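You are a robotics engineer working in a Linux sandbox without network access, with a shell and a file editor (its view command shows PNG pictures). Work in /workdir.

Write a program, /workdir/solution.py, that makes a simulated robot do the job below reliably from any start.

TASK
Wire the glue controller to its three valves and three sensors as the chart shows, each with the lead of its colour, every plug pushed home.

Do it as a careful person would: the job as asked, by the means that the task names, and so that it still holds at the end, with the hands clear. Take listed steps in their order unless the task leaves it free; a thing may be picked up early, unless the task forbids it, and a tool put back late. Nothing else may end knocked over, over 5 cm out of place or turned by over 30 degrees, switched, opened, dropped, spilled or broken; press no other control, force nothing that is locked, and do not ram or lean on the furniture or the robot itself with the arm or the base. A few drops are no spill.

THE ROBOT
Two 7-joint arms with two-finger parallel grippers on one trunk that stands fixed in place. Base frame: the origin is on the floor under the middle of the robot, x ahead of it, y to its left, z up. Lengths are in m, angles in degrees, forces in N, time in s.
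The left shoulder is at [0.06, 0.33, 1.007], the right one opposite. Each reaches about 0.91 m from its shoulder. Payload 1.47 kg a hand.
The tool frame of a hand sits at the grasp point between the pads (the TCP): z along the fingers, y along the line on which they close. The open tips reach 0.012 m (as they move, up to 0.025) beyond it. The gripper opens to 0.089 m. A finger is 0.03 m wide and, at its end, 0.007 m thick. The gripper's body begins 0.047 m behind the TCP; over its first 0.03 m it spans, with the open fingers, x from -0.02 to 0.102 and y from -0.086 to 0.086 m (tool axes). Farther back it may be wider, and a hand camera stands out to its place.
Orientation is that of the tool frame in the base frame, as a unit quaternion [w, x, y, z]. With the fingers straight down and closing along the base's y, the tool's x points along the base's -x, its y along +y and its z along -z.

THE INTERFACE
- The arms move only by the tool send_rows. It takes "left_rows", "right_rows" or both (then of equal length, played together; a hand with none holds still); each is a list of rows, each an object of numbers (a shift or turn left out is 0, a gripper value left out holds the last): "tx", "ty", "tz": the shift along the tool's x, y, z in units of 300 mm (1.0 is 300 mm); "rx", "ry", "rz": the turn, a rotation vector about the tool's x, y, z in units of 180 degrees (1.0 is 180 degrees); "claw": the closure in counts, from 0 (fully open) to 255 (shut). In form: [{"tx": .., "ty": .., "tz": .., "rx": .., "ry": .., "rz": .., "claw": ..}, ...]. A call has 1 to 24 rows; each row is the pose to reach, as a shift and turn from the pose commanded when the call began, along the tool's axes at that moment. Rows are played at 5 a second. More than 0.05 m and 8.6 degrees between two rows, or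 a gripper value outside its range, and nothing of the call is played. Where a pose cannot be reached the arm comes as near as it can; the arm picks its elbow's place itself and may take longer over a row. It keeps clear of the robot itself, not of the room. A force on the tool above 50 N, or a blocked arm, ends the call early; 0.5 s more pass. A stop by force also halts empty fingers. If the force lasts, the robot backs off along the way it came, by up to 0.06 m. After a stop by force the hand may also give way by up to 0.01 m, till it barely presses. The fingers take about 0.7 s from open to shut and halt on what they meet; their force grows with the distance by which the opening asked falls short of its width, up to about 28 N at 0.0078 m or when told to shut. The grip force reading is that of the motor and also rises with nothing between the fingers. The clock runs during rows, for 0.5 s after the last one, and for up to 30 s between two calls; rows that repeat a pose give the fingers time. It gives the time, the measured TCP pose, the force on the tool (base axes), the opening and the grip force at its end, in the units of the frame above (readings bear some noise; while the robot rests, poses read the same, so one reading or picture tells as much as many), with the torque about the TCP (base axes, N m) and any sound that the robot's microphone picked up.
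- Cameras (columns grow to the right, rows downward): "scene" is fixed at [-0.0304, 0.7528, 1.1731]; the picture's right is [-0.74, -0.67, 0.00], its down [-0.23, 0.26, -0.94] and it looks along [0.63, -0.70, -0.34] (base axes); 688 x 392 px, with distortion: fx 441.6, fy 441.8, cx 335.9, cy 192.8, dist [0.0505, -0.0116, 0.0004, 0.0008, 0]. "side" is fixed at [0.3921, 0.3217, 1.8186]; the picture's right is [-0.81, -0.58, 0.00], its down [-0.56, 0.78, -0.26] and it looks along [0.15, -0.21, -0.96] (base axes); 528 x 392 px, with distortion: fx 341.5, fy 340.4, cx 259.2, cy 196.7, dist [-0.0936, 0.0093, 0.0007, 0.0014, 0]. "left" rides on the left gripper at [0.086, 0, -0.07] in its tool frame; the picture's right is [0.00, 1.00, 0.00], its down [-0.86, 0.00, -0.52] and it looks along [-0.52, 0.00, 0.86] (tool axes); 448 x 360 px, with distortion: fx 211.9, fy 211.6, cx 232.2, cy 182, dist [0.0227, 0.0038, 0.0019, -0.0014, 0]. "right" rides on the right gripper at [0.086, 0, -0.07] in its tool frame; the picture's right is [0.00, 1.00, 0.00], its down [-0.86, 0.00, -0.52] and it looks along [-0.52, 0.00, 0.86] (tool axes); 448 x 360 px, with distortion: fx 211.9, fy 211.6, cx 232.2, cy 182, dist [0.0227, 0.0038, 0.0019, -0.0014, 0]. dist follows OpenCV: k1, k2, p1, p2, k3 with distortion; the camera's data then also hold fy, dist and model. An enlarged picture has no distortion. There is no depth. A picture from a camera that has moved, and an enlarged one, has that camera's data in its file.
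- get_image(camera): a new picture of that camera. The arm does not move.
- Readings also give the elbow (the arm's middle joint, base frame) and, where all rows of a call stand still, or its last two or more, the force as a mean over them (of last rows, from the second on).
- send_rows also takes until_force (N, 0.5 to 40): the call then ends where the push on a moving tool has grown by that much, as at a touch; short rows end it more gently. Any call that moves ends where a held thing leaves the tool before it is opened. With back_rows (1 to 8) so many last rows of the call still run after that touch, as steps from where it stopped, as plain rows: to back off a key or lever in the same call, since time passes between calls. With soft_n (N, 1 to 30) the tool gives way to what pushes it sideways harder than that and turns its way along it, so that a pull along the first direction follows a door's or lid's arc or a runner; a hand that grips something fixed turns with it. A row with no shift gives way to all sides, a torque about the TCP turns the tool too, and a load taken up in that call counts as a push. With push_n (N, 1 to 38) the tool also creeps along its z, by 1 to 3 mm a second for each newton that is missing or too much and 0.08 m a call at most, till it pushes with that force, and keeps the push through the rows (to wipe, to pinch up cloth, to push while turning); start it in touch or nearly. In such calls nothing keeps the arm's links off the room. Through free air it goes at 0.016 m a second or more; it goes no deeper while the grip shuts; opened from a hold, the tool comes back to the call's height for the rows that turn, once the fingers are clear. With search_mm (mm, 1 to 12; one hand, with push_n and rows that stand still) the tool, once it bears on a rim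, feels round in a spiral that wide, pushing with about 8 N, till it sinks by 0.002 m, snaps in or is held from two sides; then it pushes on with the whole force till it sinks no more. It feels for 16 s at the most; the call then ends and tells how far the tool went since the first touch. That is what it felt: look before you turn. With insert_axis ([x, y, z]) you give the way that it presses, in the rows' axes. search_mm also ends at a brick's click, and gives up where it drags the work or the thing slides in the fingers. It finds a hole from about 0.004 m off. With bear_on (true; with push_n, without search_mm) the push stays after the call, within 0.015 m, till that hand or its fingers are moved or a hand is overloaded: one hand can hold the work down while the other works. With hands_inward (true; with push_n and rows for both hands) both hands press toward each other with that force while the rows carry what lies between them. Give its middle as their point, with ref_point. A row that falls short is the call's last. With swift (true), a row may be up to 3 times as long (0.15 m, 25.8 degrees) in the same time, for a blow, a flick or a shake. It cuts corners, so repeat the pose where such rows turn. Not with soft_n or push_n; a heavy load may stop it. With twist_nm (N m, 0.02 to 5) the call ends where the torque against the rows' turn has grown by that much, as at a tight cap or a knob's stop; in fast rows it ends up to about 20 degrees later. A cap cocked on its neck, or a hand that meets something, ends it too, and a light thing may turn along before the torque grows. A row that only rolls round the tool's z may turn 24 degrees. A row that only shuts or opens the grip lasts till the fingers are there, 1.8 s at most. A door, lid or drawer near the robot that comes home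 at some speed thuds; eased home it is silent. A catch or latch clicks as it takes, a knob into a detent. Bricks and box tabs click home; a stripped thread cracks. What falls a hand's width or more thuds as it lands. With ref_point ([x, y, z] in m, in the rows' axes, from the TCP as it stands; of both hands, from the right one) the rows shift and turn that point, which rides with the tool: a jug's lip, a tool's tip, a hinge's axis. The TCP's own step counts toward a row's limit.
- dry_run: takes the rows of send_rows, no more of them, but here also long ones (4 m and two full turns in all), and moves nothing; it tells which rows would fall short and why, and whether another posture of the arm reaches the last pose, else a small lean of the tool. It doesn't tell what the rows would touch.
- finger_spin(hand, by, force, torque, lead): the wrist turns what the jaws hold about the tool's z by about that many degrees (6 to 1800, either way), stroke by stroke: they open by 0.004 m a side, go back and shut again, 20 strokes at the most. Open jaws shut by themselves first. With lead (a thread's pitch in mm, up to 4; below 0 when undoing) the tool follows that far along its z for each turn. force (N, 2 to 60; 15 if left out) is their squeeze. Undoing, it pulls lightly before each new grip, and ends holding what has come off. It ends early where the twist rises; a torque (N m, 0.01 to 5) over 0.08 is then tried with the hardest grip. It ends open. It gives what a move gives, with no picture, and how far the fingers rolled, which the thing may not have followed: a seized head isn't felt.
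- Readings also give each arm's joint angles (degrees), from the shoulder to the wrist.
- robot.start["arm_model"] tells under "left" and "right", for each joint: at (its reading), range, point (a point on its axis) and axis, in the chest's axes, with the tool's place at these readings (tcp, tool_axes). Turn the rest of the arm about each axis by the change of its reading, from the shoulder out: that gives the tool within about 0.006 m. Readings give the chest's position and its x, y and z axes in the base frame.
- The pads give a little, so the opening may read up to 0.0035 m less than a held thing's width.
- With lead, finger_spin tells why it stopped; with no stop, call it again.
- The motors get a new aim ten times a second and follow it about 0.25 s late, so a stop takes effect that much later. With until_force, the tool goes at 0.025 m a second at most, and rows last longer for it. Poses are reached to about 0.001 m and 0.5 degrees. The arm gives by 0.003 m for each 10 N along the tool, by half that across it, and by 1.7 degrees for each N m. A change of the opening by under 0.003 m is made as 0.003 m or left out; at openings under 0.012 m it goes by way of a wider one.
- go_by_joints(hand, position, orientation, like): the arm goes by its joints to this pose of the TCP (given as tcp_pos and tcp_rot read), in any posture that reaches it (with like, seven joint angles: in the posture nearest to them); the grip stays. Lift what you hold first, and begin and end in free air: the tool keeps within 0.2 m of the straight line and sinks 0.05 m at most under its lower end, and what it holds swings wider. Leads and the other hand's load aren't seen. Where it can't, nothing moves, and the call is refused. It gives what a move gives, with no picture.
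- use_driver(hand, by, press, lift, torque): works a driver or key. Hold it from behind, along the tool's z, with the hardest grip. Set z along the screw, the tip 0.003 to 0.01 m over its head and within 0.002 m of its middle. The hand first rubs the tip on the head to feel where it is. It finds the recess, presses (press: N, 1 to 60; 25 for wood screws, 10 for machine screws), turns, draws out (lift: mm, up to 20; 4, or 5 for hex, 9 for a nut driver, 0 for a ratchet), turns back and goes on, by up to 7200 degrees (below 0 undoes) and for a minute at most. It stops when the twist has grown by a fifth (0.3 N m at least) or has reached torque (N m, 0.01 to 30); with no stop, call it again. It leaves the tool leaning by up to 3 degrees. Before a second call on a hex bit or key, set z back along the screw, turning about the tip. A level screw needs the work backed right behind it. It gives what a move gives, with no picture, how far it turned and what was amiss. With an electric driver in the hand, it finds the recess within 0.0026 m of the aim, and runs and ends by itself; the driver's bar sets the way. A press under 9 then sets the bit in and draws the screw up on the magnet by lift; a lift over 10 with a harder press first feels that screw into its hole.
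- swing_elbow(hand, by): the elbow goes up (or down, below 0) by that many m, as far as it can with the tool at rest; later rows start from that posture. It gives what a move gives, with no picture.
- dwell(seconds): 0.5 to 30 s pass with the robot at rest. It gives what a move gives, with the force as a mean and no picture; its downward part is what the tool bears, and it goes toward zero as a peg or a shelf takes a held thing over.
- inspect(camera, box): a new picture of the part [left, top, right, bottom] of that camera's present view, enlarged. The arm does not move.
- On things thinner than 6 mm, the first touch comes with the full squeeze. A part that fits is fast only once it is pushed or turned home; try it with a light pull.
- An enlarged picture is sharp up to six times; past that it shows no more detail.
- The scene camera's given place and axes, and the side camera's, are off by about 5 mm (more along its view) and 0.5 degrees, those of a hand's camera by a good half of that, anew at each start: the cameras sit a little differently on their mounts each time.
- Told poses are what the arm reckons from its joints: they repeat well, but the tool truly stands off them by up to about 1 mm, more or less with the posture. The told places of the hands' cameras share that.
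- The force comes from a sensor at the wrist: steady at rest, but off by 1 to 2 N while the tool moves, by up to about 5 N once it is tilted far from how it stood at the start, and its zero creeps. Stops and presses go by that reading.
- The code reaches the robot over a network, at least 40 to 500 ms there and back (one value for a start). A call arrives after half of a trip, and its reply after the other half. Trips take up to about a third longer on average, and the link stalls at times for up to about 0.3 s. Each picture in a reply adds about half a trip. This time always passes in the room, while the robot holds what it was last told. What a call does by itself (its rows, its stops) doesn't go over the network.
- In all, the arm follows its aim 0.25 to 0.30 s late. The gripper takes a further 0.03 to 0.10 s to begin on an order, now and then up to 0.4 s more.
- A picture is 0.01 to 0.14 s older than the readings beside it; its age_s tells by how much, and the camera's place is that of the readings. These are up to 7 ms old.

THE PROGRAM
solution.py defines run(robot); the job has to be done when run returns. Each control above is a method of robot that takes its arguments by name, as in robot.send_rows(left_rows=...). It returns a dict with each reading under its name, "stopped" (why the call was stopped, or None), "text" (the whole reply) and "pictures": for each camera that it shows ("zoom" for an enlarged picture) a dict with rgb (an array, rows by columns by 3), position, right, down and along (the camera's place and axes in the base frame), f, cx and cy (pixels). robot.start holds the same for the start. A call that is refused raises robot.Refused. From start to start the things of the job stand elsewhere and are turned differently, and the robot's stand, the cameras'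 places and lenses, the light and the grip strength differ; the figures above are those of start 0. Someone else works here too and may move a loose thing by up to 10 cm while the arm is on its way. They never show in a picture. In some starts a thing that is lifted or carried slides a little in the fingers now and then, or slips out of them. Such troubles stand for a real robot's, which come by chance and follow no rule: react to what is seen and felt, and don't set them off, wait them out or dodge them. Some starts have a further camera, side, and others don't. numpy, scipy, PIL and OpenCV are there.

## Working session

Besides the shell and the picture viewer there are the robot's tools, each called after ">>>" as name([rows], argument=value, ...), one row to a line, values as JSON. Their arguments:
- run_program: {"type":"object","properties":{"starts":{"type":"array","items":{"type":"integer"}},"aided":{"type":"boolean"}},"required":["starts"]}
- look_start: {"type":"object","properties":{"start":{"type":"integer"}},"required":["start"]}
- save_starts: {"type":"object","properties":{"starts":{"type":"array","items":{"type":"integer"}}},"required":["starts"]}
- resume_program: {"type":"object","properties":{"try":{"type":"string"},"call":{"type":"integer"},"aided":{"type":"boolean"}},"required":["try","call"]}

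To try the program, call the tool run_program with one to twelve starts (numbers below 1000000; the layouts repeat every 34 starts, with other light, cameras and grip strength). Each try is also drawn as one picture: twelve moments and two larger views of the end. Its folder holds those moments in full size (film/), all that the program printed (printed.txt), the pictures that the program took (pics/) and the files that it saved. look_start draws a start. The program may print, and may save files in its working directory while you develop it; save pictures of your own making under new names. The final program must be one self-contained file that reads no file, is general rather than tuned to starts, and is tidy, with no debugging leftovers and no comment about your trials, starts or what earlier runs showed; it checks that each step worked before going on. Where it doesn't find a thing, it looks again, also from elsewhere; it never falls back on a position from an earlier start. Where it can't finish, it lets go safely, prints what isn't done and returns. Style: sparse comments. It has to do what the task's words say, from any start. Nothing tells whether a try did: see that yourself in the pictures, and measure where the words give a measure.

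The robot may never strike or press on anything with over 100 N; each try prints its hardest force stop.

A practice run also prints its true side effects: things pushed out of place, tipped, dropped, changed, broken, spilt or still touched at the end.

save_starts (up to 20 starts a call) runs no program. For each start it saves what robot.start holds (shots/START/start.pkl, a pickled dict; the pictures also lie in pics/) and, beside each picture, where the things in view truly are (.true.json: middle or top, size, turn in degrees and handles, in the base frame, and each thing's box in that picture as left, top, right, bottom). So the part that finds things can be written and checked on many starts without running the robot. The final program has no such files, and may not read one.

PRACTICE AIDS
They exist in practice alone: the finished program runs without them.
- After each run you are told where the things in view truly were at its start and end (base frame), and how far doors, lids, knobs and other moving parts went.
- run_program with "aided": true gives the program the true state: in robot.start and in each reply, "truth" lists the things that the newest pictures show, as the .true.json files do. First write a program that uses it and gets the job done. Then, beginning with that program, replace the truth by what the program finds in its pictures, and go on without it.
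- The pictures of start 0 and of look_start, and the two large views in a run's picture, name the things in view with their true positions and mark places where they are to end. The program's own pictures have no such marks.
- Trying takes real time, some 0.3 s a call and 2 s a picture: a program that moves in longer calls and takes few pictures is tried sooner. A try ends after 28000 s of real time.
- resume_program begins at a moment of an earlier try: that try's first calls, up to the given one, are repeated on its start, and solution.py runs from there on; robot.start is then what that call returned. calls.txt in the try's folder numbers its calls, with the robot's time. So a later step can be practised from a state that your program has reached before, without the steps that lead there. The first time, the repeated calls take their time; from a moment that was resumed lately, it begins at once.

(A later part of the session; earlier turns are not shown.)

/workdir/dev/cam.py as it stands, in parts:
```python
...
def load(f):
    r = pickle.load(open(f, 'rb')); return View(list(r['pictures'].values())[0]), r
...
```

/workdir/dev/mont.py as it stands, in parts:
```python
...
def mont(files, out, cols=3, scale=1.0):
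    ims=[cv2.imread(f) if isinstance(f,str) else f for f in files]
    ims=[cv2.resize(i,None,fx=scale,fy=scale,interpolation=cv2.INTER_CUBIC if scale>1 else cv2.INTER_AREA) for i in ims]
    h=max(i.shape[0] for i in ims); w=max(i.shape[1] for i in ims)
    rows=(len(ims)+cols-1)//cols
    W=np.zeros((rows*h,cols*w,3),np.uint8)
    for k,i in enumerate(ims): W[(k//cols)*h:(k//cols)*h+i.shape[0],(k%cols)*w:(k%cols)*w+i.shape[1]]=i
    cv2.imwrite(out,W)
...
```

```bash
cd /workdir; cat > dev/base.py <<'E'
import time, pickle
import numpy as np
import cv2
from scipy.spatial.transform import Rotation as Rot

def quat_to_mat(q):
    return Rot.from_quat([q[1], q[2], q[3], q[0]]).as_matrix()

def frame(heading, pitch=30.0, roll=0.0):
    return Rot.from_euler('ZXY', [heading, roll, -pitch], degrees=True).as_matrix() @ np.diag([1., -1, -1])

def angles(R, near):
    a = Rot.from_matrix(R @ np.diag([1., -1, -1])).as_euler('ZXY', degrees=True)
    return np.array([near + (a[0] - near + 180) % 360 - 180, -a[2], a[1]])

class Ex:
    def __init__(s, robot, near=(-180, 180)):
        s.r = robot; s.last = robot.start
        s.cmd = {}
        for h, n in zip(('left', 'right'), near):
            p, R = s.pose(h); s.cmd[h] = np.r_[p, angles(R, n)]
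    def pose(s, h):
        return np.array(s.last[h + '_tcp_pos']), quat_to_mat(s.last[h + '_tcp_rot'])
    def move(s, claw=None, step=0.045, astep=8.0, hold=0, **kw):
        goal = {h: np.array(kw.pop(h), float) for h in ('left', 'right') if h in kw}
        n = max(int(max(1, np.ceil(np.linalg.norm((g - s.cmd[h])[:3]) / step), np.ceil((abs((g - s.cmd[h])[3]) ** 2 + np.abs((g - s.cmd[h])[4:]).sum() ** 2) ** .5 / astep))) for h, g in goal.items())
        path = {h: [s.cmd[h] + (g - s.cmd[h]) * min(i, n) / n for i in range(1, n + 1 + hold)] for h, g in goal.items()}
        for k in range(0, n + hold, 20):
            args = {}
            for h in goal:
                R0 = frame(*s.cmd[h][3:]); rows = []
                for q in path[h][k:k + 20]:
                    d = R0.T @ (q[:3] - s.cmd[h][:3]); w = Rot.from_matrix(R0.T @ frame(*q[3:])).as_rotvec(degrees=True)
                    row = dict(zip(('tx', 'ty', 'tz', 'rx', 'ry', 'rz'), map(float, np.r_[d / .3, w / 180])))
                    if claw is not None: row['claw'] = claw
                    rows.append(row)
                args[h + '_rows'] = rows
            t = time.time(); c0 = s.last['clock']
            s.last = r = s.r.send_rows(**args, **kw)
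            for h in goal:
                q = path[h][k:k + 20][-1]
                p, R = s.pose(h); m = np.r_[p, angles(R, q[3])]
                s.cmd[h] = np.r_[p, q[3:]] if r['stopped'] else q
                print('move', h, q.round(4).tolist(), 'err', ((m - q) * [1e3, 1e3, 1e3, 1, 1, 1]).round(1).tolist(), 'F', r[h + '_force'], 'w', r[h + '_grip_width'], 'q', np.round(r[h + '_joint angles']).astype(int).tolist(), (r['stopped'] or '')[:70], r.get('heard') or '', 'dt %.1f rt %.1f' % (r['clock'] - c0, time.time() - t))
            if r['stopped']: break
        return s.last
    def shot(s, cam, name, box=None):
        r = s.r.get_image(camera=cam) if box is None else s.r.inspect(camera=cam, box=box)
        r = dict(r); r['last'] = {k: v for k, v in s.last.items() if k != 'pictures'}
        pickle.dump(r, open('%s.pkl' % name, 'wb'))
        return r

def plugs(r, name):
    print('   truth', [(t['centre'], t['tilt']) for t in r.get('truth', []) if t['name'] == name + ' plug'])
E
cat dev/base.py > solution.py; cat >> solution.py <<'E'

def grasp(c, hd, dz=0.0):
    a = np.radians(hd); u = np.array([np.cos(a), np.sin(a), 0])
    return np.r_[np.array([c[0], c[1], 0.7707 + dz]) - 0.013 * u, hd, 30, 0]

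def insert(e, y, roll, tag):
    R = frame(0, 30, roll); off = frame(0, 30, 0).T @ np.array([0.040, 0, -0.0232])
    at = lambda x, dz=0: np.r_[np.array([x, y, 0.792 + dz]) - R @ off, 0, 30, roll]
    e.move(left=at(0.642, 0.02))
    e.move(left=at(0.642))
    plugs(e.shot('left', tag + '0'), 'blue')
    e.shot('left', tag + '1', [170, 110, 294, 250])
    e.move(left=at(0.676))
    e.shot('left', tag + '2')
    e.move(left=at(0.703), step=0.003, until_force=22)
    plugs(e.shot('left', tag + '3'), 'blue')
    e.shot('scene', tag + '4', [130, 130, 380, 290])
    e.move(left=e.cmd['left'], claw=180)
    e.move(left=e.cmd['left'] + [-0.02, 0, 0.05, 0, 0, 0])
    plugs(e.shot('left', tag + '5'), 'blue')

def run(robot):
    e = Ex(robot)
    e.move(left=[0.48, 0.25, 0.98, 0, 30, 0], right=[0.48, -0.3, 0.98, 0, 30, 0])
    e.shot('left', 'f0'); e.shot('right', 'f1')
    for c, hd, y, roll, tag in (((0.581, 0.175), 66, 0.090, -15, 'g'), ((0.529, 0.193), 62, 0.278, 0, 'h')):
        e.move(left=grasp(c, hd, 0.06), claw=170)
        e.shot('left', tag + 'a')
        e.move(left=grasp(c, hd), step=0.015)
        e.shot('left', tag + 'b')
        e.move(left=grasp(c, hd), claw=255)
        e.shot('left', tag + 'c', [180, 170, 284, 290])
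        e.move(left=grasp(c, hd, 0.06), step=0.02)
        e.shot('left', tag + 'd', [180, 170, 284, 290])
        insert(e, y, roll, tag)
    e.move(left=[0.48, 0.25, 0.98, 0, 30, 0])
    e.shot('left', 'f2')
    e.shot('scene', 'f3', [120, 140, 460, 330])
E
```

```text
(no output)
```

>>> run_program(starts=[0], aided=true)

```text
start 0: the program ran to its end; ended at 39 s after 47 calls; force stops 0; side effects: none; picture: runs/009_start0/film.png
truly, at the start (base frame, m): red lead middle [0.649, -0.342, 0.743]; red plug middle [0.602, -0.226, 0.748], turned -74.0 degrees; red plug middle [0.651, -0.214, 0.748], turned -70.0 degrees; yellow lead middle [0.448, 0.471, 0.743]; yellow plug middle [0.473, 0.347, 0.748], turned -73.0 degrees; yellow plug middle [0.519, 0.367, 0.748], turned -70.0 degrees; blue lead middle [0.506, 0.07, 0.744]; blue plug middle [0.531, 0.191, 0.748], turned -85.0 degrees; blue plug middle [0.581, 0.175, 0.748], turned -114.0 degrees; white lead middle [0.467, -0.234, 0.743]; white plug middle [0.441, -0.11, 0.748], turned -84.0 degrees; white plug middle [0.491, -0.11, 0.748], turned -89.0 degrees; green lead middle [0.506, 0.385, 0.744]; green plug middle [0.551, 0.266, 0.748], turned -109.0 degrees; green plug middle [0.593, 0.293, 0.748], turned -138.0 degrees; black lead middle [0.479, 0.084, 0.744]
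truly, at the end (base frame, m): red lead middle [0.649, -0.342, 0.743]; red plug middle [0.602, -0.226, 0.748], turned -74.0 degrees; red plug middle [0.651, -0.214, 0.748], turned -70.0 degrees; yellow lead middle [0.448, 0.471, 0.743]; yellow plug middle [0.473, 0.347, 0.748], turned -73.0 degrees; yellow plug middle [0.519, 0.367, 0.748], turned -70.0 degrees; blue lead middle [0.553, 0.178, 0.768]; blue plug middle [0.665, 0.28, 0.792], turned -151.0 degrees; blue plug middle [0.665, 0.091, 0.792], turned -89.0 degrees; white lead middle [0.467, -0.234, 0.743]; white plug middle [0.441, -0.11, 0.748], turned -84.0 degrees; white plug middle [0.491, -0.11, 0.748], turned -89.0 degrees; green lead middle [0.506, 0.385, 0.744]; green plug middle [0.551, 0.266, 0.748], turned -109.0 degrees; green plug middle [0.593, 0.293, 0.748], turned -138.0 degrees; black lead middle [0.471, 0.094, 0.744]
 90)]
move left [0.6526, 0.0959, 0.8145, 0.0, 30.0, -15.0] err [0.6, 0.4, 0.1, 0.1, 0.0, 0.1] F [0.3, -0.1, -0.3] w 0.026 q [-6, 35, 23, 112, -61, 6, 73]   dt 1.2 rt 1.0
move left [0.6326, 0.0959, 0.8645, 0.0, 30.0, -15.0] err [0.1, 0.3, -0.6, 0.1, 0.0, 0.1] F [-0.1, -0.1, -0.1] w 0.026 q [-13, 27, 32, 118, -53, 9, 66]   dt 1.1 rt 0.7
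   truth [([0.53, 0.192, 0.748], 89), ([0.665, 0.091, 0.792], 90)]
move left [0.5229, 0.1815, 0.8307, 62.0, 30.0, 0.0] err [0.7, 0.2, 0.1, -0.0, -0.1, -0.2] F [0.4, 0.2, -0.5] w 0.0292 q [11, 17, 18, 123, -47, 52, 124]   dt 2.3 rt 1.3
move left [0.5229, 0.1815, 0.7707, 62.0, 30.0, 0.0] err [0.5, -0.2, -0.7, -0.1, 0.0, -0.0] F [0.3, 0.5, -0.4] w 0.0292 q [11, 26, 18, 122, -55, 48, 132]   dt 1.4 rt 0.9
move left [0.5229, 0.1815, 0.7707, 62.0, 30.0, 0.0] err [0.4, 0.3, -0.6, 0.1, -0.0, 0.1] F [-0.2, 0.6, 0.0] w 0.0151 q [11, 25, 18, 122, -55, 48, 132]   dt 1.1 rt 1.4
move left [0.5229, 0.1815, 0.8307, 62.0, 30.0, 0.0] err [0.0, 0.4, -0.9, -0.0, -0.0, 0.1] F [0.0, 0.0, -0.9] w 0.0151 q [10, 17, 20, 123, -47, 53, 124]   dt 1.3 rt 2.3
move left [0.602, 0.278, 0.8352, 0.0, 30.0, 0.0] err [1.0, 0.6, 0.4, 0.1, 0.1, -0.0] F [0.0, -0.2, -0.5] w 0.0151 q [-17, 17, 17, 132, -57, 4, 54]   dt 2.4 rt 5.6
move left [0.602, 0.278, 0.8152, 0.0, 30.0, 0.0] err [0.2, 0.2, -0.9, 0.1, 0.0, -0.1] F [-0.2, 0.0, -1.0] w 0.0151 q [-11, 20, 10, 130, -66, 2, 63]   dt 0.8 rt 1.9
   truth [([0.613, 0.279, 0.792], 89), ([0.665, 0.091, 0.792], 90)]
move left [0.636, 0.278, 0.8152, 0.0, 30.0, 0.0] err [0.7, 0.2, -0.5, 0.1, 0.0, -0.1] F [0.3, -0.3, -0.9] w 0.0151 q [-14, 24, 14, 124, -60, 5, 55]   dt 1.0 rt 1.6
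move left [0.663, 0.278, 0.8152, 0.0, 30.0, 0.0] err [-8.8, 0.8, -0.5, 0.3, -0.6, 0.1] F [-2.3, 0.7, 0.0] w 0.0151 q [-16, 27, 17, 120, -56, 8, 51] stopped in row 9 (left hand): the force on the tool changed by as much snap dt 2.7 rt 5.3
   truth [([0.665, 0.28, 0.792], 89), ([0.665, 0.091, 0.792], 90)]
move left [0.6542, 0.2788, 0.8147, 0.0, 30.0, 0.0] err [0.1, -0.8, 0.0, -0.2, 0.1, 0.1] F [-0.1, -0.2, -0.5] w 0.026 q [-15, 27, 15, 120, -57, 6, 52]   dt 1.1 rt 1.1
move left [0.6342, 0.2788, 0.8647, 0.0, 30.0, 0.0] err [-0.5, -1.0, 0.3, -0.1, 0.1, 0.0] F [0.2, 0.2, -0.5] w 0.026 q [-24, 18, 26, 127, -45, 10, 41]   dt 1.2 rt 1.0
   truth [([0.665, 0.28, 0.792], 89), ([0.665, 0.091, 0.792], 90)]
move left [0.48, 0.25, 0.98, 0.0, 30.0, 0.0] err [-0.3, -0.8, -0.1, -0.1, 0.0, 0.0] F [0.0, -0.1, -0.4] w 0.026 q [-17, -30, 31, 152, 18, 26, 0]   dt 1.8 rt 1.0
```

```bash
cd /workdir; cat runs/009_start0/printed.txt | cut -c1-250; cd dev; python3 -c "
from cam import *; from mont import mont
mont([load('../runs/009_start0/%s.pkl'%n)[0].rgb[...,::-1] for n in 'f0 f1 ga gb gc gd g0 g1 g2 g3 g5 h0 h1 h3 h5 f2'.split()],'../pics/t.png',4,1)
mont([load('../runs/009_start0/%s.pkl'%n)[0].rgb[...,::-1] for n in 'g4 h4 f3'.split()],'../pics/t2.png',3,1)"
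```

```text
move left [0.4675, 0.251, 0.9922, -23.4783, 26.072, 0.0149] err [-0.1, -0.0, -1.0, 0.4, -0.2, -0.2] F [-0.1, -0.3, -0.4] w 0.0888 q [32, -30, -22, 149, -9, 35, -7]   dt 4.7 rt 2.5
move right [0.4664, -0.2753, 0.9977, 23.4633, 26.087, -0.0149] err [-0.2, 0.4, 0.1, 0.4, -0.1, 0.1] F [0.4, -0.4, -0.8] w 0.0888 q [13, -30, -8, 149, 7, 36, -23]   dt 4.7 rt 2.5
move left [0.48, 0.25, 0.98, -0.0, 30.0, 0.0] err [-0.4, -0.1, -0.4, 0.1, 0.2, -0.0] F [-0.3, 0.2, -0.2] w 0.0888 q [17, -26, -5, 152, -19, 26, 27]   dt 1.3 rt 0.8
move right [0.48, -0.3, 0.98, -0.0, 30.0, -0.0] err [0.3, 0.1, 0.2, 0.2, -0.1, 0.3] F [1.3, -0.1, -0.8] w 0.0888 q [0, -28, 5, 153, 1, 25, 4]   dt 1.3 rt 0.8
move left [0.5757, 0.1631, 0.8307, 66.0, 30.0, 0.0] err [0.3, -0.3, -0.5, 0.1, -0.3, 0.0] F [0.2, 0.5, -0.7] w 0.0296 q [12, 27, 19, 108, -46, 59, 124]   dt 2.5 rt 1.4
move left [0.5757, 0.1631, 0.7707, 66.0, 30.0, 0.0] err [0.1, -0.6, -0.4, -0.2, -0.2, -0.1] F [0.2, 0.3, -0.7] w 0.0296 q [14, 34, 16, 108, -51, 54, 129]   dt 1.5 rt 0.9
move left [0.5757, 0.1631, 0.7707, 66.0, 30.0, 0.0] err [-0.2, -0.1, 0.1, -0.1, -0.2, -0.0] F [0.2, 0.3, -0.6] w 0.0151 q [13, 34, 16, 108, -51, 54, 129]   dt 1.3 rt 1.3
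move left [0.5757, 0.1631, 0.8307, 66.0, 30.0, 0.0] err [-0.4, -0.5, 0.0, -0.1, -0.2, -0.0] F [0.2, 0.0, -0.6] w 0.0151 q [13, 27, 18, 108, -46, 59, 124]   dt 1.4 rt 2.7
move left [0.602, 0.096, 0.8344, 0.0, 30.0, -15.0] err [-0.4, -0.2, -0.7, -0.3, 0.2, 0.1] F [-0.3, 0.6, -0.8] w 0.0151 q [-5, 25, 22, 122, -65, 3, 80]   dt 2.6 rt 6.4
move left [0.602, 0.096, 0.8144, 0.0, 30.0, -15.0] err [-0.6, 0.3, -0.7, -0.2, 0.1, 0.2] F [-0.4, 0.5, -0.7] w 0.0151 q [1, 28, 15, 120, -72, 0, 88]   dt 0.8 rt 2.0
   truth [([0.53, 0.192, 0.748], 89), ([0.614, 0.091, 0.791], 90)]
move left [0.636, 0.096, 0.8144, 0.0, 30.0, -15.0] err [-1.2, -1.0, -0.2, 0.1, -0.2, -0.1] F [0.0, 0.1, -0.4] w 0.0151 q [-4, 32, 21, 115, -64, 4, 78]   dt 0.9 rt 2.0
move left [0.663, 0.096, 0.8144, 0.0, 30.0, -15.0] err [-10.4, -0.1, 0.1, 0.3, -0.7, 0.1] F [-1.1, 0.1, -0.7] w 0.0151 q [-7, 35, 25, 112, -60, 7, 72] stopped in row 9 (left hand): the force on the tool changed by as much snap dt 2.6 rt 6.4
   truth [([0.53, 0.192, 0.748], 89), ([0.665, 0.091, 0.792], 90)]
move left [0.6526, 0.0959, 0.8145, 0.0, 30.0, -15.0] err [0.6, 0.4, 0.1, 0.1, 0.0, 0.1] F [0.3, -0.1, -0.3] w 0.026 q [-6, 35, 23, 112, -61, 6, 73]   dt 1.2 rt 1.0
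move left [0.6326, 0.0959, 0.8645, 0.0, 30.0, -15.0] err [0.1, 0.3, -0.6, 0.1, 0.0, 0.1] F [-0.1, -0.1, -0.1] w 0.026 q [-13, 27, 32, 118, -53, 9, 66]   dt 1.1 rt 0.7
   truth [([0.53, 0.192, 0.748], 89), ([0.665, 0.091, 0.792], 90)]
move left [0.5229, 0.1815, 0.8307, 62.0, 30.0, 0.0] err [0.7, 0.2, 0.1, -0.0, -0.1, -0.2] F [0.4, 0.2, -0.5] w 0.0292 q [11, 17, 18, 123, -47, 52, 124]   dt 2.3 rt 1.3
move left [0.5229, 0.1815, 0.7707, 62.0, 30.0, 0.0] err [0.5, -0.2, -0.7, -0.1, 0.0, -0.0] F [0.3, 0.5, -0.4] w 0.0292 q [11, 26, 18, 122, -55, 48, 132]   dt 1.4 rt 0.9
move left [0.5229, 0.1815, 0.7707, 62.0, 30.0, 0.0] err [0.4, 0.3, -0.6, 0.1, -0.0, 0.1] F [-0.2, 0.6, 0.0] w 0.0151 q [11, 25, 18, 122, -55, 48, 132]   dt 1.1 rt 1.4
move left [0.5229, 0.1815, 0.8307, 62.0, 30.0, 0.0] err [0.0, 0.4, -0.9, -0.0, -0.0, 0.1] F [0.0, 0.0, -0.9] w 0.0151 q [10, 17, 20, 123, -47, 53, 124]   dt 1.3 rt 2.3
move left [0.602, 0.278, 0.8352, 0.0, 30.0, 0.0] err [1.0, 0.6, 0.4, 0.1, 0.1, -0.0] F [0.0, -0.2, -0.5] w 0.0151 q [-17, 17, 17, 132, -57, 4, 54]   dt 2.4 rt 5.6
move left [0.602, 0.278, 0.8152, 0.0, 30.0, 0.0] err [0.2, 0.2, -0.9, 0.1, 0.0, -0.1] F [-0.2, 0.0, -1.0] w 0.0151 q [-11, 20, 10, 130, -66, 2, 63]   dt 0.8 rt 1.9
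   truth [([0.613, 0.279, 0.792], 89), ([0.665, 0.091, 0.792], 90)]
move left [0.636, 0.278, 0.8152, 0.0, 30.0, 0.0] err [0.7, 0.2, -0.5, 0.1, 0.0, -0.1] F [0.3, -0.3, -0.9] w 0.0151 q [-14, 24, 14, 124, -60, 5, 55]   dt 1.0 rt 1.6
move left [0.663, 0.278, 0.8152, 0.0, 30.0, 0.0] err [-8.8, 0.8, -0.5, 0.3, -0.6, 0.1] F [-2.3, 0.7, 0.0] w 0.0151 q [-16, 27, 17, 120, -56, 8, 51] stopped in row 9 (left hand): the force on the tool changed by as much snap dt 2.7 rt 5.3
   truth [([0.665, 0.28, 0.792], 89), ([0.665, 0.091, 0.792], 90)]
move left [0.6542, 0.2788, 0.8147, 0.0, 30.0, 0.0] err [0.1, -0.8, 0.0, -0.2, 0.1, 0.1] F [-0.1, -0.2, -0.5] w 0.026 q [-15, 27, 15, 120, -57, 6, 52]   dt 1.1 rt 1.1
move left [0.6342, 0.2788, 0.8647, 0.0, 30.0, 0.0] err [-0.5, -1.0, 0.3, -0.1, 0.1, 0.0] F [0.2, 0.2, -0.5] w 0.026 q [-24, 18, 26, 127, -45, 10, 41]   dt 1.2 rt 1.0
   truth [([0.665, 0.28, 0.792], 89), ([0.665, 0.091, 0.792], 90)]
move left [0.48, 0.25, 0.98, 0.0, 30.0, 0.0] err [-0.3, -0.8, -0.1, -0.1, 0.0, 0.0] F [0.0, -0.1, -0.4] w 0.026 q [-17, -30, 31, 152, 18, 26, 0]   dt 1.8 rt 1.0
```

View /workdir/pics/t.png

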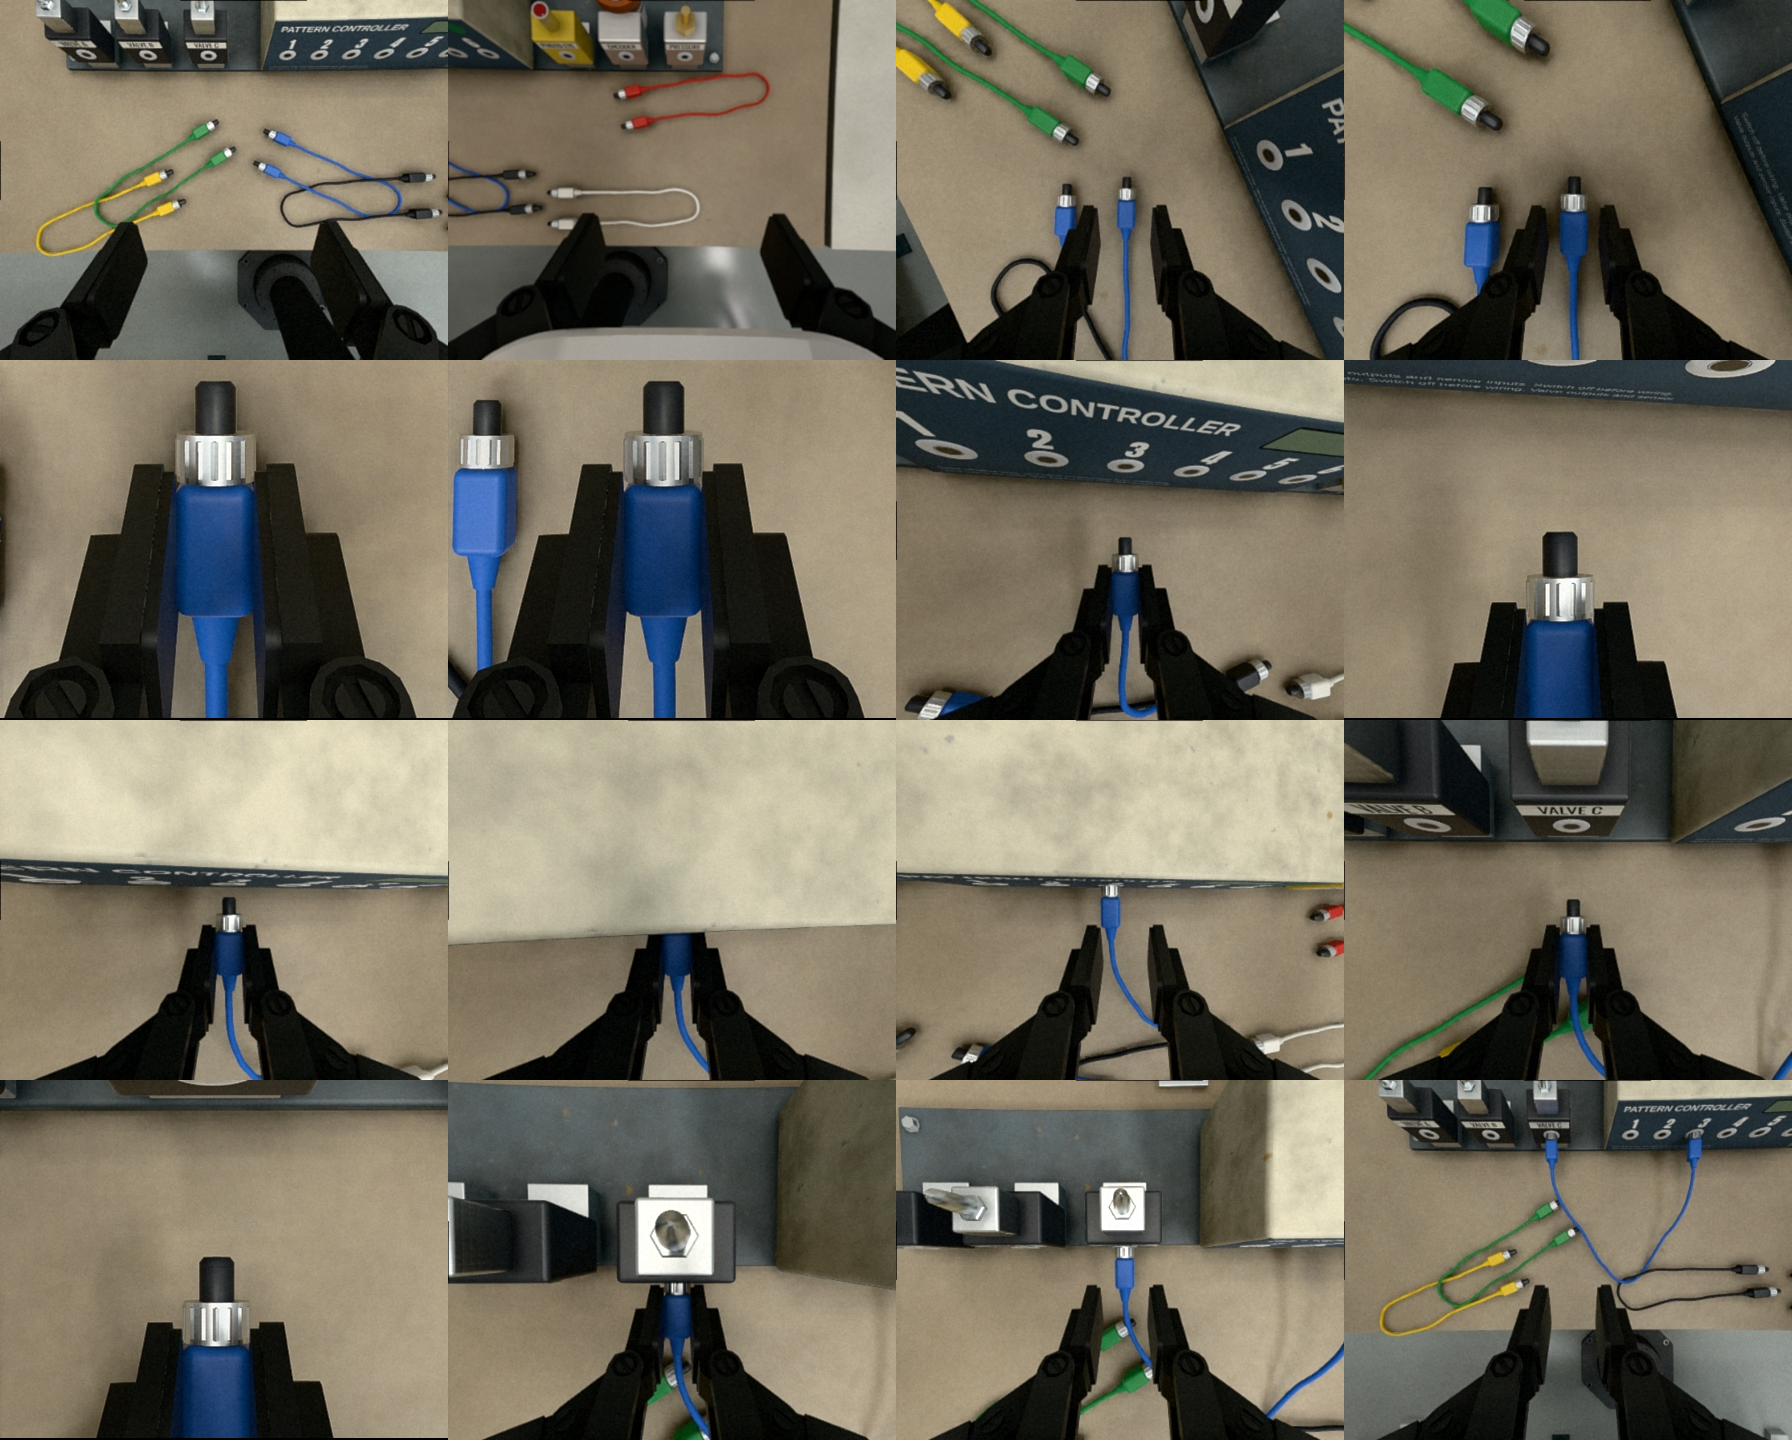

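View /workdir/pics/t2.png

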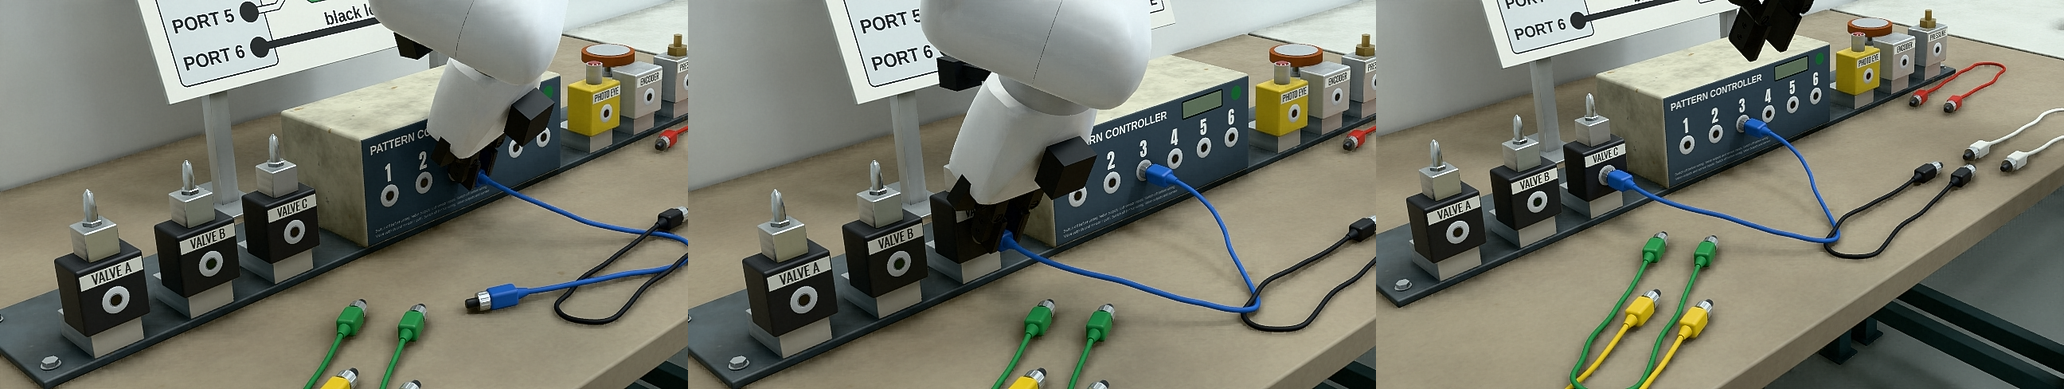

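```bash
cd /workdir; cat dev/base.py > solution.py; cat >> solution.py <<'E'

def run(robot):
    import builtins
    e = Ex(robot)
    import io, contextlib
    with contextlib.redirect_stdout(io.StringIO()):
        e.move(left=[0.47, 0.22, 1.0, 0, 45, 0], right=[0.47, -0.28, 1.0, 0, 45, 0])
    for h in ('left', 'right'):
        e.shot(h, 'r%s0' % h[0], [0, 0, 250, 200]); e.shot(h, 'r%s1' % h[0], [198, 0, 448, 200])
    with contextlib.redirect_stdout(io.StringIO()):
        e.move(left=[0.46, 0.25, 1.03, 0, 15, 0], right=[0.46, -0.31, 1.03, 0, 15, 0])
    for h in ('left', 'right'):
        e.shot(h, 'm%s0' % h[0], [0, 0, 268, 215]); e.shot(h, 'm%s1' % h[0], [180, 0, 448, 215])
E
```

```text
(no output)
```

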